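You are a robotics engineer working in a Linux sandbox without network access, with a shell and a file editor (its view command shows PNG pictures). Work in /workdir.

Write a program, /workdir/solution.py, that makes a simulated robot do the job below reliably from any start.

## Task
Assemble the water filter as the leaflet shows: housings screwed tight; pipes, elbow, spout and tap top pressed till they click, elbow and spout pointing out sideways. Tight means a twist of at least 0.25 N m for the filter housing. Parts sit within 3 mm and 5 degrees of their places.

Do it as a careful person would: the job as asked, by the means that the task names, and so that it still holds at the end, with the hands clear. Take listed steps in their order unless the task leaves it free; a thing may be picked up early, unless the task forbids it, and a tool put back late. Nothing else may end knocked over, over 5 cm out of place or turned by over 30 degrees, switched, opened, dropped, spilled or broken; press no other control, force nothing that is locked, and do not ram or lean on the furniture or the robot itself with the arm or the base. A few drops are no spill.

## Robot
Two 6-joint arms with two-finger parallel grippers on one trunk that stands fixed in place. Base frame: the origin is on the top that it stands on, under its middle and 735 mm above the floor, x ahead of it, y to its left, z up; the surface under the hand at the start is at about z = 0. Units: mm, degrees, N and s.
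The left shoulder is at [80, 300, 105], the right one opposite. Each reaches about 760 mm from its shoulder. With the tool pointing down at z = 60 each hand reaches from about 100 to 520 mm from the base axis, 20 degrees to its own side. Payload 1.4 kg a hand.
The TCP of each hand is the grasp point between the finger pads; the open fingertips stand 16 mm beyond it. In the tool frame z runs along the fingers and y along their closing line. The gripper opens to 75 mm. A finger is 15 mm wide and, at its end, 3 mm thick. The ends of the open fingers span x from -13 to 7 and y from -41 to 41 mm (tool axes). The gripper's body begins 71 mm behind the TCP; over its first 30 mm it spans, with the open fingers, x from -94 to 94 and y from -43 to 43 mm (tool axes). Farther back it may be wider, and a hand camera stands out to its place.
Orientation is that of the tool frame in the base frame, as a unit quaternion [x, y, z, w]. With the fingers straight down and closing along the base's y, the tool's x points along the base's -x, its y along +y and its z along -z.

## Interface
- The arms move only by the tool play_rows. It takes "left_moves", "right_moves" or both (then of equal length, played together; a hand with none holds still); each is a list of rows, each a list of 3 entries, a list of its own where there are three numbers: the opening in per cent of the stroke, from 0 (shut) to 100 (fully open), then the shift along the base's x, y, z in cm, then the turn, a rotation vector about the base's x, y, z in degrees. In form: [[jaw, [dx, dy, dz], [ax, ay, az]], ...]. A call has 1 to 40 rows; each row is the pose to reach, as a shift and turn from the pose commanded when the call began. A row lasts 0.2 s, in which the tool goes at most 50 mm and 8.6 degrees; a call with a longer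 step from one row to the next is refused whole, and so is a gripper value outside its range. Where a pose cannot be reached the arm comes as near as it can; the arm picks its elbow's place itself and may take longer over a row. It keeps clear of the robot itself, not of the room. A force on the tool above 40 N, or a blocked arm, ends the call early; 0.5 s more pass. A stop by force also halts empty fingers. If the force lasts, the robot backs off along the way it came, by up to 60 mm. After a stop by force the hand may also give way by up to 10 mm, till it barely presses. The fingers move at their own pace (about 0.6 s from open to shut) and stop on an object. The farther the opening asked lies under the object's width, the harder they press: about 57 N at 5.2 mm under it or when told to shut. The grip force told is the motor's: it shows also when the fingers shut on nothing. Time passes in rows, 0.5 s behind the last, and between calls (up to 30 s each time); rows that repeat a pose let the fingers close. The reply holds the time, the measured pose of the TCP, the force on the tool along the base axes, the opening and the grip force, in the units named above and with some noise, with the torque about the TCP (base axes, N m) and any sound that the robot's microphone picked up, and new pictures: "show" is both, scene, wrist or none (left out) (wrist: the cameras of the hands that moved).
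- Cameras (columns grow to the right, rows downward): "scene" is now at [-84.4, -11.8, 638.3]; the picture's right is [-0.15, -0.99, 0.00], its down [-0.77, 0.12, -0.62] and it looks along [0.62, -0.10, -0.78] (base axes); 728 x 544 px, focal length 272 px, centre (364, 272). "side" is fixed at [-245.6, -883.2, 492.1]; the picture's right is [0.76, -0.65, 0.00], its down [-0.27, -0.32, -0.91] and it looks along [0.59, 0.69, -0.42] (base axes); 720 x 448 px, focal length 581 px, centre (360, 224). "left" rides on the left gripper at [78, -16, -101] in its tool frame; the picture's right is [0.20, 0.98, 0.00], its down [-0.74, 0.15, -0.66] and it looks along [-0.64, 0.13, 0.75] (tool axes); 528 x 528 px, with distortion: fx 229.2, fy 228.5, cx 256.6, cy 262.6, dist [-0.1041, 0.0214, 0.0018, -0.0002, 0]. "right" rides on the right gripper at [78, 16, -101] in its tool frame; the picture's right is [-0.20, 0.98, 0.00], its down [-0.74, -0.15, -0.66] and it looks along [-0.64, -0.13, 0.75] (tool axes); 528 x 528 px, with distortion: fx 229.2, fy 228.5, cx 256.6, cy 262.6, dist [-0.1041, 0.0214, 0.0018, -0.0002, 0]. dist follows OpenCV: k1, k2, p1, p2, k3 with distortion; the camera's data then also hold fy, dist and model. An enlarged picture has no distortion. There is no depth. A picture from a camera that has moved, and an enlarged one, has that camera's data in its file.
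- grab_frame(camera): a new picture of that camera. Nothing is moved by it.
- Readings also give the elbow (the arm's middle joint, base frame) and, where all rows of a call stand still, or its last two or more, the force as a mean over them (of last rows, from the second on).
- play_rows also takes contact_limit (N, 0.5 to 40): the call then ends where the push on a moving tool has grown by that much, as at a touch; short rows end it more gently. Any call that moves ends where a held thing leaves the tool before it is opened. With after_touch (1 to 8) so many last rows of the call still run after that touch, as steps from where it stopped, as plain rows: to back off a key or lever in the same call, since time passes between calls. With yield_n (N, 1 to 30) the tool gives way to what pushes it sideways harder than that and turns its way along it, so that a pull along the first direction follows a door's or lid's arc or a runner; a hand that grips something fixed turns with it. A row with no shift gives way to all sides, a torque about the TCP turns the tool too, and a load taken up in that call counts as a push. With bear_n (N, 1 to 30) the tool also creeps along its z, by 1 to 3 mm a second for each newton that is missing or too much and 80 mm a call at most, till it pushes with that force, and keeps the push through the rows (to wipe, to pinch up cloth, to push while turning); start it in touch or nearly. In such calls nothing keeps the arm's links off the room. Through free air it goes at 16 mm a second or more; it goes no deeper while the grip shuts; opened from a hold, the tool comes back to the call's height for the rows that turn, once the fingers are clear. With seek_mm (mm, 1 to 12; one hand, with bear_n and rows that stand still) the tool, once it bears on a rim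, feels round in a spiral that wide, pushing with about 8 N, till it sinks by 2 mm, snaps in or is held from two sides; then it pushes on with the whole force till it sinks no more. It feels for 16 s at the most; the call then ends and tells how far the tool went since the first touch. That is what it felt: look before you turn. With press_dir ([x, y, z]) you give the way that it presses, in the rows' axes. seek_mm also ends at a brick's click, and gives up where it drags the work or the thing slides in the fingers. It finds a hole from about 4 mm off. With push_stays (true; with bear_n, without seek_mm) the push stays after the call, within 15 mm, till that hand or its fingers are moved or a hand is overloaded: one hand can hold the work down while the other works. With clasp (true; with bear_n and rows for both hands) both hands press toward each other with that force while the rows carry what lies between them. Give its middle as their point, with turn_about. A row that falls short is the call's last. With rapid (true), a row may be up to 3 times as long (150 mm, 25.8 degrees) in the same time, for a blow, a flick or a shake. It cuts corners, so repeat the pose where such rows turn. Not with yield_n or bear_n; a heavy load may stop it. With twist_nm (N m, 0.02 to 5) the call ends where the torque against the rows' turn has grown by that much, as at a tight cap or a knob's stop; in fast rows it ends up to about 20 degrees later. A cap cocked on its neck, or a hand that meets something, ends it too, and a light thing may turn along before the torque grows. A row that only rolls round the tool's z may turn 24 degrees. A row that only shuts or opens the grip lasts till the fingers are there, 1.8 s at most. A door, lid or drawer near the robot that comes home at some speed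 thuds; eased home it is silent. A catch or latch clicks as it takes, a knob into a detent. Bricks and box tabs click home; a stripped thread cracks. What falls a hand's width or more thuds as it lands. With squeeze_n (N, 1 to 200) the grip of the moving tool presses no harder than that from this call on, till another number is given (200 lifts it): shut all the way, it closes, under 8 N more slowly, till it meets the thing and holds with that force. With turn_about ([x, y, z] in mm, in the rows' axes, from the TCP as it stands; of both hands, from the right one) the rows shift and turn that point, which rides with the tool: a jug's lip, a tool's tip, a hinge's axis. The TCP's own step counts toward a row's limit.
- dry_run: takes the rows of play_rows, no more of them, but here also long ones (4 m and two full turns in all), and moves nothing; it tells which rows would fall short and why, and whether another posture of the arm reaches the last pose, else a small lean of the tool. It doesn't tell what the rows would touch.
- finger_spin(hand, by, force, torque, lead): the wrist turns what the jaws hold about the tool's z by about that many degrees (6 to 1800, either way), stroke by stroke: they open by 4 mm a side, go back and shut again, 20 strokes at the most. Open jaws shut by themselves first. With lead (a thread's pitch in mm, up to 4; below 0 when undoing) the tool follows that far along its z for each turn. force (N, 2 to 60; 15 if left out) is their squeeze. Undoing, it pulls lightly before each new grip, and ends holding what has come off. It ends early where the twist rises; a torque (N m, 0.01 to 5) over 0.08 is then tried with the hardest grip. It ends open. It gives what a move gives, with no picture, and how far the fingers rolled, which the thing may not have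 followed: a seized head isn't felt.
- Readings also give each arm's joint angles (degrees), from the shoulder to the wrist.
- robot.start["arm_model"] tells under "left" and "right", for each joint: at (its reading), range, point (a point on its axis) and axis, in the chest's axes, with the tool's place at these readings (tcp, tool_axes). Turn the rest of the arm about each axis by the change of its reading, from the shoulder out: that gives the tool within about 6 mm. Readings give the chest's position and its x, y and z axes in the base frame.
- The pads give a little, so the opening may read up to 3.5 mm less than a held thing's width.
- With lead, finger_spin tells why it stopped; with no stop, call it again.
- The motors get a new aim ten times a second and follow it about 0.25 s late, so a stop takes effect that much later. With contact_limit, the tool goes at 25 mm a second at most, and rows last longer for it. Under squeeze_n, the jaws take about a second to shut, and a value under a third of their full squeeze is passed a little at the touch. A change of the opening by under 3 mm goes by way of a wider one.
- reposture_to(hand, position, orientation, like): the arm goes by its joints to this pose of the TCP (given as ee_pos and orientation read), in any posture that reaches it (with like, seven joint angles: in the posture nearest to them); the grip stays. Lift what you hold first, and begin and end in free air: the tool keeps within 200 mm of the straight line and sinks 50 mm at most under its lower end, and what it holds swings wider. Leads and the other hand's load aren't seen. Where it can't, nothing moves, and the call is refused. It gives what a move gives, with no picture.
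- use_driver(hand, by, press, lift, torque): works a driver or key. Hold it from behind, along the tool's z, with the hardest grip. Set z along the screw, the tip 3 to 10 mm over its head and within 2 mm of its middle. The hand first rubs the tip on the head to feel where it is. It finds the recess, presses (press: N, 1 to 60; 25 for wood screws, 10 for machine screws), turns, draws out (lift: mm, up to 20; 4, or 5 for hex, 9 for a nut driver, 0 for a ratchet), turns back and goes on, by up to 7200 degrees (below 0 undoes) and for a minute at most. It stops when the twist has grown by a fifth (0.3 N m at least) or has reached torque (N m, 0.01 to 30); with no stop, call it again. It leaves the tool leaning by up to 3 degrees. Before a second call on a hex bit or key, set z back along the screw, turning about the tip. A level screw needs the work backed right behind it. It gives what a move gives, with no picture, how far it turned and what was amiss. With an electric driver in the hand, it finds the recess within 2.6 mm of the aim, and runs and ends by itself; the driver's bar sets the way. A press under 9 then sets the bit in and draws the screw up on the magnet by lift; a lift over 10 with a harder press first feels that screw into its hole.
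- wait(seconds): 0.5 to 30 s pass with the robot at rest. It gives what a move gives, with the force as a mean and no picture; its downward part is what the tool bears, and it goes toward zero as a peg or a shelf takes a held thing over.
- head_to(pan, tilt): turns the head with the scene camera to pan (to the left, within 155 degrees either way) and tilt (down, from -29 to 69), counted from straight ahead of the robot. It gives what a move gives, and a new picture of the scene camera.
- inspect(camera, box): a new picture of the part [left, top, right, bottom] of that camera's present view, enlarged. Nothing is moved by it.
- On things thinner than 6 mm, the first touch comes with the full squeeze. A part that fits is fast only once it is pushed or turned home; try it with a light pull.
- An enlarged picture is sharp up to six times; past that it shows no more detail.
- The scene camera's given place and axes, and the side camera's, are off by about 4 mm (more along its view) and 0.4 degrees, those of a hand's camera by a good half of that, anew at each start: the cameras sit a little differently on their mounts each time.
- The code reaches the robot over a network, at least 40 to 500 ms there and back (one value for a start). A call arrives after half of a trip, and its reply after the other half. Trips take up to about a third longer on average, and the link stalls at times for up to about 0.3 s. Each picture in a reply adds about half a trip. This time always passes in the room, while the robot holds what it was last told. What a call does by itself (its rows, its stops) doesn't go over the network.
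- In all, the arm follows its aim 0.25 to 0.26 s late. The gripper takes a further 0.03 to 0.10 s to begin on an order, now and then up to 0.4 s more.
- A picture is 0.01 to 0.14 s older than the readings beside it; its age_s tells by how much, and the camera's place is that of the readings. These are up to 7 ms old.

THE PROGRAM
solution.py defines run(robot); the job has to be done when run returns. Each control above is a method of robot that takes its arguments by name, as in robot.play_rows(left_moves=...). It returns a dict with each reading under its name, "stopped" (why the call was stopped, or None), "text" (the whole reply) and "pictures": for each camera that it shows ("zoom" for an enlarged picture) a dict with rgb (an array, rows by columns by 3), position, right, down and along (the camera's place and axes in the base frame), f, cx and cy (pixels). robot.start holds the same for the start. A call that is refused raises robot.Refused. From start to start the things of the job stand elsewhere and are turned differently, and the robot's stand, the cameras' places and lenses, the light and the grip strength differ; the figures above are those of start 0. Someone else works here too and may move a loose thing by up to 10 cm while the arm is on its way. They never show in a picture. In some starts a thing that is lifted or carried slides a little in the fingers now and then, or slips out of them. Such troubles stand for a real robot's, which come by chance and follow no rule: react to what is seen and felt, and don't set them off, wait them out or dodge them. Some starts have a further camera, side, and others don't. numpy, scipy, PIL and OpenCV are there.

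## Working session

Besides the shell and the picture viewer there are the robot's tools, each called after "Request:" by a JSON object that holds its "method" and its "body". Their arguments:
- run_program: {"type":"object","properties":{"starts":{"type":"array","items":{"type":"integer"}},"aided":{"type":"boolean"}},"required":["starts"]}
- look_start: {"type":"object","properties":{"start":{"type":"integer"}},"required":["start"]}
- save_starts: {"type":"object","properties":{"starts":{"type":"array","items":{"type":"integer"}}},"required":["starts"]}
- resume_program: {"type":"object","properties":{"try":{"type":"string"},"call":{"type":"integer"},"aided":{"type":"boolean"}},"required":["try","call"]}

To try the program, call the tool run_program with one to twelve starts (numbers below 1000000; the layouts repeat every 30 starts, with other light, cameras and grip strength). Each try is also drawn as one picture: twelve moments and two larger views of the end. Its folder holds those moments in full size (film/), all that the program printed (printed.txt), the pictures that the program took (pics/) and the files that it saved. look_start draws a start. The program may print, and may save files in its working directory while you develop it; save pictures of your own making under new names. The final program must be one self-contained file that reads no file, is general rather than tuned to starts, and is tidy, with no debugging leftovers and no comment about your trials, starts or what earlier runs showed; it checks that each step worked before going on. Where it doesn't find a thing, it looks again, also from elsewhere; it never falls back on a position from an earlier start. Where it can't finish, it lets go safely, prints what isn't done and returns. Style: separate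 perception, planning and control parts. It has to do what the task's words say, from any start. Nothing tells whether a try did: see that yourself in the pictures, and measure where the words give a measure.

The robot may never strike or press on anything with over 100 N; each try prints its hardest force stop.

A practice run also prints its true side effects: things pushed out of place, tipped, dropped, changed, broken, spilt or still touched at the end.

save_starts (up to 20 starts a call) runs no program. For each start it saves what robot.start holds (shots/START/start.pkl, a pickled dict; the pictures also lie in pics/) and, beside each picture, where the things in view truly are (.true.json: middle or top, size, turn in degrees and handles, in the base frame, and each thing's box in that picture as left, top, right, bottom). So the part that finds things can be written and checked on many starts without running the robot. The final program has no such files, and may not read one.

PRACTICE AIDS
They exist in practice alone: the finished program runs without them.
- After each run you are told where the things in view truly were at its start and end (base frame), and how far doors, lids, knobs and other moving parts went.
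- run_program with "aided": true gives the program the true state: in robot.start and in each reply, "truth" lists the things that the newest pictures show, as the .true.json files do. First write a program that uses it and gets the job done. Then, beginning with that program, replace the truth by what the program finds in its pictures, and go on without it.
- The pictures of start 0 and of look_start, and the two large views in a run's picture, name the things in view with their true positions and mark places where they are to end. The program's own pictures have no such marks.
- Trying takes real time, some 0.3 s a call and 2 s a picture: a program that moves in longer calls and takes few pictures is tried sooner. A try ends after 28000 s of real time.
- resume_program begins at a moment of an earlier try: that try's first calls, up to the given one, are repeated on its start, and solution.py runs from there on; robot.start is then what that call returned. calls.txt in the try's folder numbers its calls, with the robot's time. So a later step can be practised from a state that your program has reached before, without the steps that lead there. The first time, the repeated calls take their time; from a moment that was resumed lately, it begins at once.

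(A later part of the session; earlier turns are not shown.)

View /workdir/v/m.png

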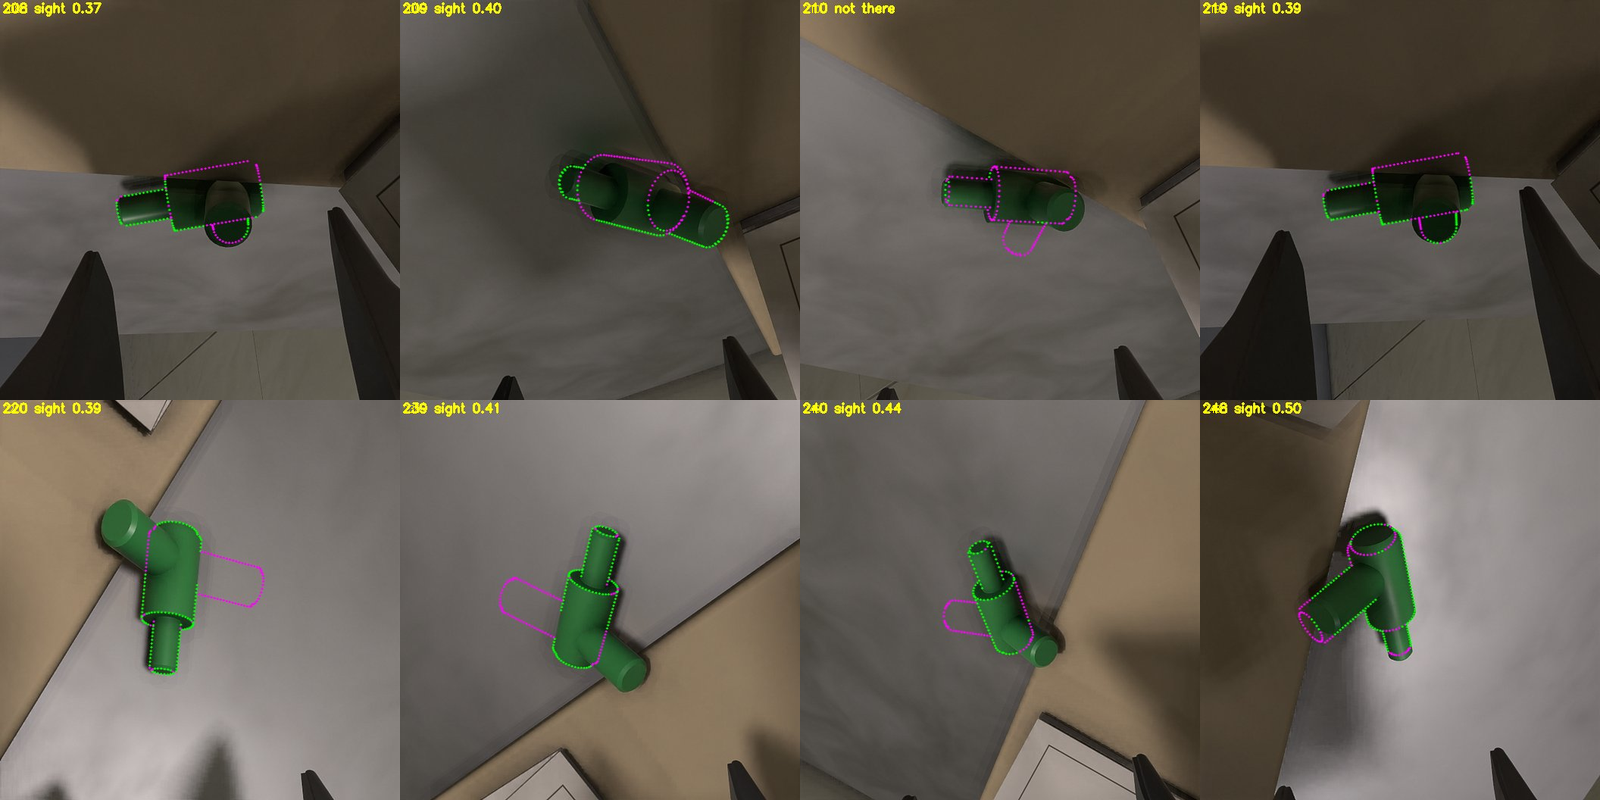

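```bash
cd /workdir; d=runs/023_start42/dbg; python3 mont.py v/m.png 4 400 $d/190.jpg $d/191.jpg $d/192.jpg $d/201.jpg $d/213.jpg $d/214.jpg $d/233.jpg $d/235.jpg $d/234.jpg $d/241.jpg $d/243.jpg $d/244.jpg; cat src/s80_eyes.py
```

```text
from s70_arm import *  #DEV

# ======================================================================================
# PERCEPTION AT WORK: takes the pictures and keeps the world and the calibration up to date.
# ======================================================================================

# How far a part may lie from where it is thought to be in the fingers: along and about the tool's axes.
KNOWN_GRIP = ((0.6, 0.3, 0.6), (0.7, 1.5, 0.7))
FRESH_GRIP = ((2.0, 1.5, 2.0), (2.5, 4.0, 2.5))
SLIPPED_GRIP = ((5.0, 1.5, 5.0), (5.0, 8.0, 5.0))
# The share of a thing's outline that a hand's camera sees, its pose, and what that tells the calibration.
Sighting = collections.namedtuple("Sighting", "share T lesson")


def nudged_onto_edges(view, shape, T, screens, span):
    """A pose shifted across the line of sight, by up to span millimetres, to where its outline fits best."""
    middle = apply(T, shape.middle)
    while view.pixel_size(middle) < span / 22:
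        view = view.halved()
    size = view.pixel_size(middle)
    steps = np.arange(-int(span / size) - 1, int(span / size) + 2)
    shifts = np.array(list(itertools.product(steps, steps)))
    scores = Outline(view, shape, T, screens).search(shifts, view.edge_maps(2)) - 0.05 * (norm(shifts) * size / span) ** 2
    turning = view.T[:3, :3] @ np.cross(EZ, np.r_[shifts[scores.argmax()] / view.f, 0.0])
    return small_moves(np.r_[0, 0, 0, turning / DEG], view.eye) @ T


def slipped_poses(view, kind, frame, grip):
    """The likeliest poses of a part that has swung or slid between the pads."""
    view = view.halved()
    maps, shifts = view.edge_maps(2), np.array(list(itertools.product((-3, 0, 3), range(-6, 7, 3))))
    swings = itertools.product(range(-96, 97, 12), (-9, 0, 9), (-9, 0, 9), (0,) if kind.is_round else (-25, 0, 25))
    slides = itertools.product([0], range(-30, 31, 6), range(-18, 37, 6), [0])
    spins = itertools.product((-6, 0, 6), (-4, 4), (-4, 4), () if kind.is_round else range(0, 360, 15))
    tried = []
    for swing, x, z, spin in sorted({*swings, *slides, *spins}):
        T = frame @ shift(x, 0.0, z + 8.0) @ turn(1, swing * DEG) @ shift(z=-8.0) @ grip @ turn(2, spin * DEG)
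        outline = Outline(view, kind.shape, T, (), 7.0)
        tried.append((outline.search(shifts, maps).max() * min(1.0, outline.share / 0.4), T))
    tried.sort(key=lambda entry: -entry[0])
    return [nudged_onto_edges(view, kind.shape, T, (), 5.0) for _, T in tried[:4]]


class Eyes:
    def __init__(self, robot, arms, calibration):
        self.robot, self.arms, self.calibration = robot, arms, calibration
        self.world, self.white, self.head, self.correction = None, np.ones(3), None, np.eye(4)
        self.lenses = {hand: View(robot.start["pictures"][hand]) for hand in HANDS}
        self.lens_mounts = {hand: inverse(pose_from_reading(robot.start, hand)) @ self.lenses[hand].told for hand in HANDS}

    def arm_screens(self, hands=HANDS):
        return [arm_solid(hand, self.arms[hand].q) for hand in hands]

    def finger_screens(self, arm):
        tool = arm.tool
        return [finger.moved(tool) for finger in finger_screens(round(arm.width))]

    def close_screens(self, arm):
        """An arm as it truly stands, with its fingers in detail."""
        kinematics = arm.kinematics()
        return [arm_solid(arm.hand, arm.q + kinematics.offsets).subset(slice(-1)).moved(kinematics.footing)] + self.finger_screens(arm)

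    def scene_view(self, picture):
        view = View(picture, self.white)
        view.T, view.screens = self.correction @ view.told, self.arm_screens()
        return view

    def scene_zoom(self, corners):
        pixels = self.head.project(corners)
        low, high = pixels.min(0).clip(0, self.head.size - 40), pixels.max(0).clip(40, self.head.size)
        return self.scene_view(self.robot.inspect(camera="scene", box=[int(v) for v in (*low, *high)])["pictures"]["zoom"])

    def scene_tiles(self, board):
        """Enlarged views that cover the table."""
        tile = np.array(list(itertools.product((-150, 150), (-185, 185), (0, 50))))
        return [self.scene_zoom(tile + (board[0, 3] + x, board[1, 3] + y, 0)) for y in (470, 157, -157, -470) for x in (-125, 130)]

    def first_survey(self, tilt):
        """Turns the head to the board for good, and measures the board; returns views of the table."""
        board = rough_board(View(self.robot.head_to(pan=0.0, tilt=tilt)["pictures"]["scene"]))
        picture = self.robot.head_to(pan=math.degrees(math.atan2(board[1, 3], 640.0)), tilt=tilt)["pictures"]["scene"]
        self.white = white_balance(View(picture), board)
        self.head = self.scene_view(picture)
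        tiles = self.scene_tiles(board)
        board, self.correction = measure_board(tiles, board)
        for view in tiles + [self.head]:
            view.T = self.correction @ view.told
        self.world = World(board)
        return tiles

    def locate_base(self, tiles):
        """Finds the base. Later on, the hands know better where it is, unless it has clearly moved."""
        world, corners = self.world, BASE_BLOCK.corners
        base = find_base(self.head, tiles, world)
        if base is None:
            raise Trouble("the base is not to be seen")
        log("   base by head", 0 if world.base is None else norm(apply(base, corners) - apply(world.base, corners)).max())  #DEV
        if world.base is None or norm(apply(base, corners) - apply(world.base, corners)).max() > 8.0:
            self.calibration.loosen_base(*((2.0, 0.4) if world.base is None else (4.0, 1.0)))
            world.set_base(base)

    def survey(self, tiles=None, on_base=False):
        """Looks the whole table over: finds the base, drops the parts that have gone, adds those that are missing."""
        world = self.world
        if tiles is None:
            self.head = self.scene_view(self.robot.grab_frame(camera="scene")["pictures"]["scene"])
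            tiles = self.scene_tiles(world.board)
        self.locate_base(tiles)
        for part in world.loose():
            views = best_views(tiles, part.middle, part.kind.shape.reach, 1)
            screens = world.screens([part])
            if views and part.doubt != UNCLEAR and Outline(views[0], part.kind.shape, part.T, screens).share > 0.5:
                T = nudged_onto_edges(views[0], part.kind.shape, part.T, screens, 4.0)
                if quality([Outline(views[0], part.kind.shape, T, screens)], 2.0)[0] < FAINT * part.kind.sure:
                    world.parts.remove(part)
        Finder(tiles, world).add_missing()
        if on_base:
            Finder(tiles, world, on_base).add_missing((world.base[:3, 3], 200.0))
        log("   tiles", [show("survey", v, [Outline(v, p.kind.shape, p.T, world.screens([p]), 6) for p in world.standing()]) for v in tiles][0])  #DEV
        log("survey", [f"{p.kind.name[:4]}{p.middle.round().astype(int).tolist()}{getattr(p, 'share', 0):.2f}".replace(" ", "") for p in world.loose()], "missing", [k.name for k in missing_parts(world)])  #DEV

    def wrist_view(self, arm, point=None, radius=0.0):
        """A picture from the hand: all of it, or enlarged round a point."""
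        hand, lens = arm.hand, self.lenses[arm.hand]
        if point is None:
            reply = self.robot.grab_frame(camera=hand)
        else:
            lens.T = arm.camera_frame @ self.lens_mounts[hand]
            half = np.clip(radius / lens.pixel_size(point), 70.0, lens.size.min() / 2 - 1)
            centre = lens.project(point).clip(half, lens.size - half)
            reply = self.robot.inspect(camera=hand, box=[int(v) for v in (*(centre - half), *(centre + half))])
        if hand + "_ee_pos" in reply:
            arm.note(reply)
        view = View(reply["pictures"][hand if point is None else "zoom"], self.white)
        self.calibration.move_on(hand, arm.q)
        self.place(view, arm)
        return view

    def place(self, view, arm):
        self.calibration.place_view(view, arm.hand, arm.posture)
        view.screens = self.finger_screens(arm) + self.arm_screens([other(arm.hand)])

    def sighting(self, arm, view, shape, T, screens, own_spread=None, start=None, size_error=0.0):
        """Fits a thing that is expected at T. It counts as not seen if it would lie farther off than can be."""
        centred = pose(position=shape.middle)
        expected = T @ centred
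        slopes, firmness = self.calibration.expect(arm.hand, arm.posture, expected[:3, 3], own_spread)
        doubt = math.sqrt(np.linalg.eigvalsh(np.linalg.inv(firmness)[:3, :3]).max())
        if start is None:
            start = nudged_onto_edges(view, shape, T, screens, np.clip(3.0 * doubt, 5.0, 45.0))
        outlines_at = lambda M: [Outline(view, shape, M @ inverse(centred), screens)]
        widths = (8.0, 5.0, 3.0, 2.0, 1.3, 1.0) if doubt > 4.0 else (4.0, 2.5, 1.5, 1.0)
        seen, gained = fit_pose(start @ centred, outlines_at, expected, firmness, widths,
                                depth_blur(view, expected[:3, 3], size_error))
        share, surprise = quality(outlines_at(seen))[0], difference(seen, expected)
        log("   sight", share, "chi", round(surprise @ firmness @ surprise), surprise[:3], surprise[3:] / DEG, show(f"sight {share:.2f}", view, outlines_at(seen)))  #DEV
        plausible = surprise @ firmness @ surprise < 60.0
        return Sighting(share * plausible, seen @ inverse(centred), (slopes, firmness, surprise, gained))

    def learn(self, arm, view, sighting):
        """Corrects the arm, the base and the view by a sighting. Returns the thing's pose as it is then known."""
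        before, centred = view.T, pose(position=BASE.middle)
        base_step = self.calibration.learn(*sighting.lesson)
        self.world.set_base(nudged(self.world.base @ centred, base_step) @ inverse(centred))
        self.place(view, arm)
        return view.T @ inverse(before) @ sighting.T

    def sight_base(self, arm, view, more_screens=()):
        """Returns whether the base is seen, be it some way off where it was, as far as it is in view at all."""
        T = self.world.base
        screens = self.world.base_screens(T) + list(more_screens)
        if Outline(view, BASE, T, screens).lengths().sum() < 60.0:
            return True
        best = self.sighting(arm, view, BASE, T, screens)
        if best.share < 0.5:
            covariance = self.calibration.covariance.copy()
            self.calibration.loosen_base((10.0, 10.0, 2.0), (1.2, 1.2, 3.0))
            starts = [T] + [nudged_onto_edges(view, BASE, T, screens, span) for span in (12.0, 30.0)]
            moved = max((self.sighting(arm, view, BASE, T, screens, start=start) for start in starts), key=lambda fit: fit.share)
            if moved.share > max(best.share + 0.12, 0.38):
                log("  MOVED base", best.share, moved.share, difference(moved.T, T)[:3], difference(moved.T, T)[3:] / DEG)  #DEV
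                best = moved
            else:
                self.calibration.covariance = covariance
        if best.share < (0.28 if more_screens else 0.35):
            return False
        self.learn(arm, view, best)
        return True

    def sight_fixture(self, arm, view, on_base, more_screens=()):
        """Returns whether the base is seen, or else the holders on the board."""
        if on_base:
            return self.sight_base(arm, view, more_screens)
        world = self.world
        screens = world.fixture_screens(on_base) + list(more_screens)
        sighting = self.sighting(arm, view, SOCKET_HOLDERS, world.board, screens, spread((2.5, 2.5, 1.0), (0.3, 0.3, 0.4)))
        if sighting.share > 0.35:
            world.holders = self.learn(arm, view, sighting)
        return sighting.share > 0.35

    def sight_part(self, arm, part):
        """Looks at a loose part from close by. Returns how clearly it shows (1 and more is clear, 0 not at all),
        and its pose as the hand sees it; None if too much of it is hidden."""
        kind, world, socket = part.kind, self.world, self.world.socket_under(part)
        view = self.wrist_view(arm, part.middle, 1.15 * kind.shape.reach + (24.0 if socket is None else 55.0))
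        on_base, screens = world.over_base(part.middle), world.screens([part])
        if Outline(view, kind.shape, part.T, screens).share < 0.4:
            log("   hidden", show("hidden", view, [Outline(view, kind.shape, part.T, screens)]))  #DEV
            return None
        if socket is not None:
            local = inverse(world.fixture(on_base)) @ socket
            self.sight_fixture(arm, view, on_base)
            socket = world.fixture(on_base) @ local
        small = coarsened(view, 0.42)
        resting = Resting(small, kind, world, [part])
        if socket is None:
            T, share, evidence = resting.fit(nudged_onto_edges(small, kind.shape, part.T, screens, 12.0), 8.0, ((5.0, 3.0), (2.0, 1.0)))
        else:
            T, share, evidence = resting.socketed(socket, np.array([-15, 0, 15]))
        fits = Finder([small], world, on_base).candidates(kind, 2, (apply(part.T, search_shape(kind).middle), 45.0 if kind is SPOUT else 22.0), [part])
        log("   look", "prior", share, evidence, [f[1:] for f in fits])  #DEV
        fits += [(T, share, evidence + 0.15 * abs(evidence) + 2.0)] * bool(share > FAINT * kind.sure)
        if not fits:
            log("   not there", resting.shows_colour(part.T), show("not there", view, [Outline(view, kind.shape, part.T, screens)]))  #DEV
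            return 0.1 * resting.shows_colour(part.T), part.T
        T, share, _ = fit = max(fits, key=lambda fit: fit[2])
        if world.socket_under(Part(kind, T)) is None:
            T = self.refined(arm, view, kind, resting.levelled(fit)[0], screens)
        else:  #DEV
            log("   socketed", show(f"socketed {share:.2f}", view, [Outline(view, kind.shape, T, screens)]))  #DEV
        return share / kind.sure, min(T @ kind.equals(SPINS * 3), key=lambda C: norm(difference(C, part.T)[3:]))

    def refined(self, arm, view, kind, T, screens):
        """A resting part's pose from the full picture; the level of the table tells about the arm too."""
        lowest = apply(T, kind.corners)[apply(T, kind.corners)[:, 2].argmin()]
        sunk = 0.7 if abs(lowest[2] - self.world.floor(lowest)) < 1.0 else 2.5
        tilt = 0.7 if sunk < 1.0 and kind.apart(kind.levelled(T), T)[1] < 1.0 * DEG else 5.0
        sighting = self.sighting(arm, view, kind.shape, T, screens, spread((8.0, 8.0, sunk), (tilt, tilt, 5.0)), T,
                                 0.025 if kind.colour == CHROME else 0.008)
        return self.learn(arm, view, sighting) if sighting.share > FAINT * kind.sure else T

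    def sight_held(self, arm, view, kind, grip, looseness):
        """Fits the part in the fingers. grip: its pose in the camera's frame as last known.
        Returns the new one (the same while other things hide the part), or None if the part is not there."""
        shape, frame, screens = kind.shape, arm.camera_frame, self.world.screens()
        pivot, T = inverse(grip) @ shift(z=8.0), frame @ grip
        outlines_at = lambda M: [Outline(view, shape, M @ inverse(pivot), screens)]
        if outlines_at(T @ pivot)[0].share < 0.4 * Outline(view, shape, T).share:
            return grip

        def fitted(start, expected, looseness, handicap):
            firmness = information(*looseness, frame[:3, :3])
            M = fit_pose(start @ pivot, outlines_at, expected @ pivot, firmness, (6.0, 4.0, 2.5, 1.5, 1.0))[0]
            return quality(outlines_at(M), max(1.5, 0.3 / view.pixel_size(M[:3, 3])))[0] - handicap, M @ inverse(pivot)

        fits = [fitted(start, T, looseness, 0.0) for start in (T, nudged_onto_edges(view, shape, T, (), 3.0 * max(looseness[0])))]
        if max(share for share, _ in fits) < 0.85 * kind.sure:
            fits += [fitted(start, T, SLIPPED_GRIP, 0.06) for start in (T, nudged_onto_edges(view, shape, T, (), 8.0))]
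        if max(share for share, _ in fits) < 0.75 * kind.sure:
            fits += [fitted(start, start, SLIPPED_GRIP, 0.12) for start in slipped_poses(view, kind, frame, grip)]
        if len(fits) > 2: log("   slipped?", [f[0] for f in fits])  #DEV
        share, seen = max(fits, key=lambda fit: fit[0])
        d = difference(inverse(frame) @ seen @ pivot, grip @ pivot); log("   held", share, d[:3], d[3:] / DEG, show(f"held {share:.2f}", view, [Outline(view, shape, seen, screens)]))  #DEV
        return inverse(frame) @ seen if share > 0.42 * kind.sure else None

    def align(self, view, on_base, point, more_screens):
        """Shifts a view till the base, or else the board's holders, appear round a point where they are thought to be.
        Returns whether they are seen."""
        shape, T = BASE if on_base else SOCKET_HOLDERS, self.world.fixture(on_base)
        screens, centre = self.world.fixture_screens(on_base) + list(more_screens), pose(position=point)
        outlines_at = lambda M: [Outline(view, shape, M @ inverse(centre) @ T, screens)]
        start = nudged_onto_edges(view, shape, T, screens, 14.0) @ inverse(T) @ centre
        seen = fit_pose(start, outlines_at, centre, information(6.0, 0.5), (5.0, 3.0, 2.0, 1.3, 1.0))[0]
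        share, evidence = quality(outlines_at(seen))
        log("   aligned", share, evidence, difference(seen, centre)[:3], difference(seen, centre)[3:] / DEG)  #DEV
        view.T = centre @ inverse(seen) @ view.T
        return share > 0.42 and evidence > 12.0

    def sight_held_twice(self, arm, views, kind, grip):
        """Fits the part in the fingers to the hand's own view and to one from another side.
        Returns its pose in the camera's frame, or None if the second view does not show it."""
        shape, frame, screens = kind.shape, arm.camera_frame, self.world.screens()
        T, pivot = frame @ grip, inverse(grip) @ shift(z=8.0)
        outlines_at = lambda M: [Outline(view, shape, M @ inverse(pivot), screens) for view in views]
        depth, firmness = unit(T[:3, 3] - views[0].eye), information((3.5, 1.5, 3.5), (3.0, 5.0, 3.0), frame[:3, :3])
        starts = [lifted(T, away * depth) for away in (0.0, 2.0, -2.0, 4.5, -4.5)]
        if kind in POINTERS:
            # It may have rolled between the pads, which a single camera can miss.
            roll = np.r_[0, 0, 0, 7.0 * DEG * T[:3, 2]]
            firmness = np.linalg.inv(np.linalg.inv(firmness) + np.outer(roll, roll))
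            starts += list(T @ turn(2, np.array([10.0, -10.0, 22.0, -22.0]) * DEG))
        fitted = lambda start: fit_pose(start @ pivot, outlines_at, T @ pivot, firmness, (4.0, 2.5, 1.5, 1.0, 1.0))[0]
        evidence = lambda M: quality(outlines_at(M))[1]
        seen = max(map(fitted, starts), key=evidence)
        if quality(outlines_at(seen)[1:])[0] < 0.8 * kind.sure:
            starts = [lifted(T, away * depth) for away in (7.5, -7.5, 11.0, -11.0)]
            starts += [T @ pivot @ turn(axis, angle * DEG) @ inverse(pivot) for axis in range(3) for angle in (7.0, -7.0)]
            starts += [nudged_onto_edges(views[1], shape, T, screens, 12.0)]
            seen = max([seen] + [fitted(start) for start in starts], key=evidence)
        own, second = (quality([outline])[0] for outline in outlines_at(seen))
        N = seen @ inverse(pivot); d = difference(N, T); log("   TWICE", kind.name[:5], own, second, "along", d[:3] @ depth, self.world.base[:3, :3].T @ d[:3], self.world.base[:3, :3].T @ d[3:] / DEG, show(f"second {second:.2f}", views[1], [outlines_at(seen)[1], Outline(views[1], BASE, self.world.base, self.world.fixture_screens(True), 9)]))  #DEV
        return inverse(frame) @ seen @ inverse(pivot) if min(own, second) > 0.62 * kind.sure and second > 0.3 else None

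    def sight_near(self, view, part, shift_mm, turn_deg, start=None, screens=()):
        """Fits a part close to where it is thought to be. Returns the share of its outline seen, and its pose."""
        shape, screens = part.kind.shape, self.world.screens([part]) + list(screens)
        centred = pose(position=shape.middle)
        outlines_at = lambda M: [Outline(view, shape, M @ inverse(centred), screens)]
        M = fit_pose((part.T if start is None else start) @ centred, outlines_at, part.T @ centred,
                     information(shift_mm, turn_deg), (5.0, 3.0, 2.0, 1.3, 1.0))[0]
        return quality(outlines_at(M))[0], M @ inverse(centred)

    def turned_by(self, view, part):
        """By what angle a part that is fast in its socket points beside where it should; None if it is not seen."""
        resting = Resting(view, part.kind, self.world, [part])
        near, far = (resting.socketed(part.T, turns, information((0.5, 0.5, 0.8), (0.7, 0.7, 20.0)))
                     for turns in (np.arange(-18, 19, 4), np.arange(24, 340, 6)))
        T, share, _ = far if far[1] > near[1] + 0.13 else near
        outline = Outline(view, part.kind.shape, T, self.world.screens([part]))
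        log("  TURNED", part.kind.name, share, outline.share, difference(T, part.T)[2], difference(T, part.T)[5] / DEG, show("turned", view, [outline]))  #DEV
        return difference(T, part.T)[5] if share > 0.8 * part.kind.sure and outline.share > 0.6 else None

    def sits_well(self, arm, part):
        """Whether a part that has been let go is seen in its place, and the pose in which it is seen best, if any."""
        kind = part.kind
        view = self.wrist_view(arm, part.middle, max(kind.shape.reach + 15.0, 75.0))
        self.sight_base(arm, view)
        home_share, home = self.sight_near(view, part, (kind.play, kind.play, 0.6), (0.6, 0.6, 1.5))
        others = [self.sight_near(view, part, 4.0, 4.0, lifted(part.T, rise * EZ)) for rise in (0.0, 4.0, 9.0, kind.entry)]
        possible = [(share, T) for share, T in others if apply(T, kind.shape.middle)[2] > part.middle[2] - 1.2]
        share, seen = max([(home_share, home)] + possible, key=lambda fit: fit[0])
        zs, zT = self.sight_near(view, part, (0.3, 0.3, 4.0), (0.3, 0.3, 3.0), seen)  #DEV
        off = lambda T: np.r_[self.world.base[:3, :3].T @ (apply(T, kind.shape.middle) - part.middle), kind.apart(T, part.T)[1] / DEG]  #DEV
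        log("  SITS", kind.name[:5], home_share, off(home), "free", share, off(seen), "z", zs, off(zT)[2:], show("home", view, [Outline(view, kind.shape, home, self.world.screens([part]))]))  #DEV
        distance, angle = kind.apart(home, part.T)
        well = home_share > max(0.6 * kind.sure, share - 0.08) and distance < 1.7 + 1.4 * kind.play and angle < 4.0 * DEG
        return well, seen if share > FAINT * kind.sure else None
```

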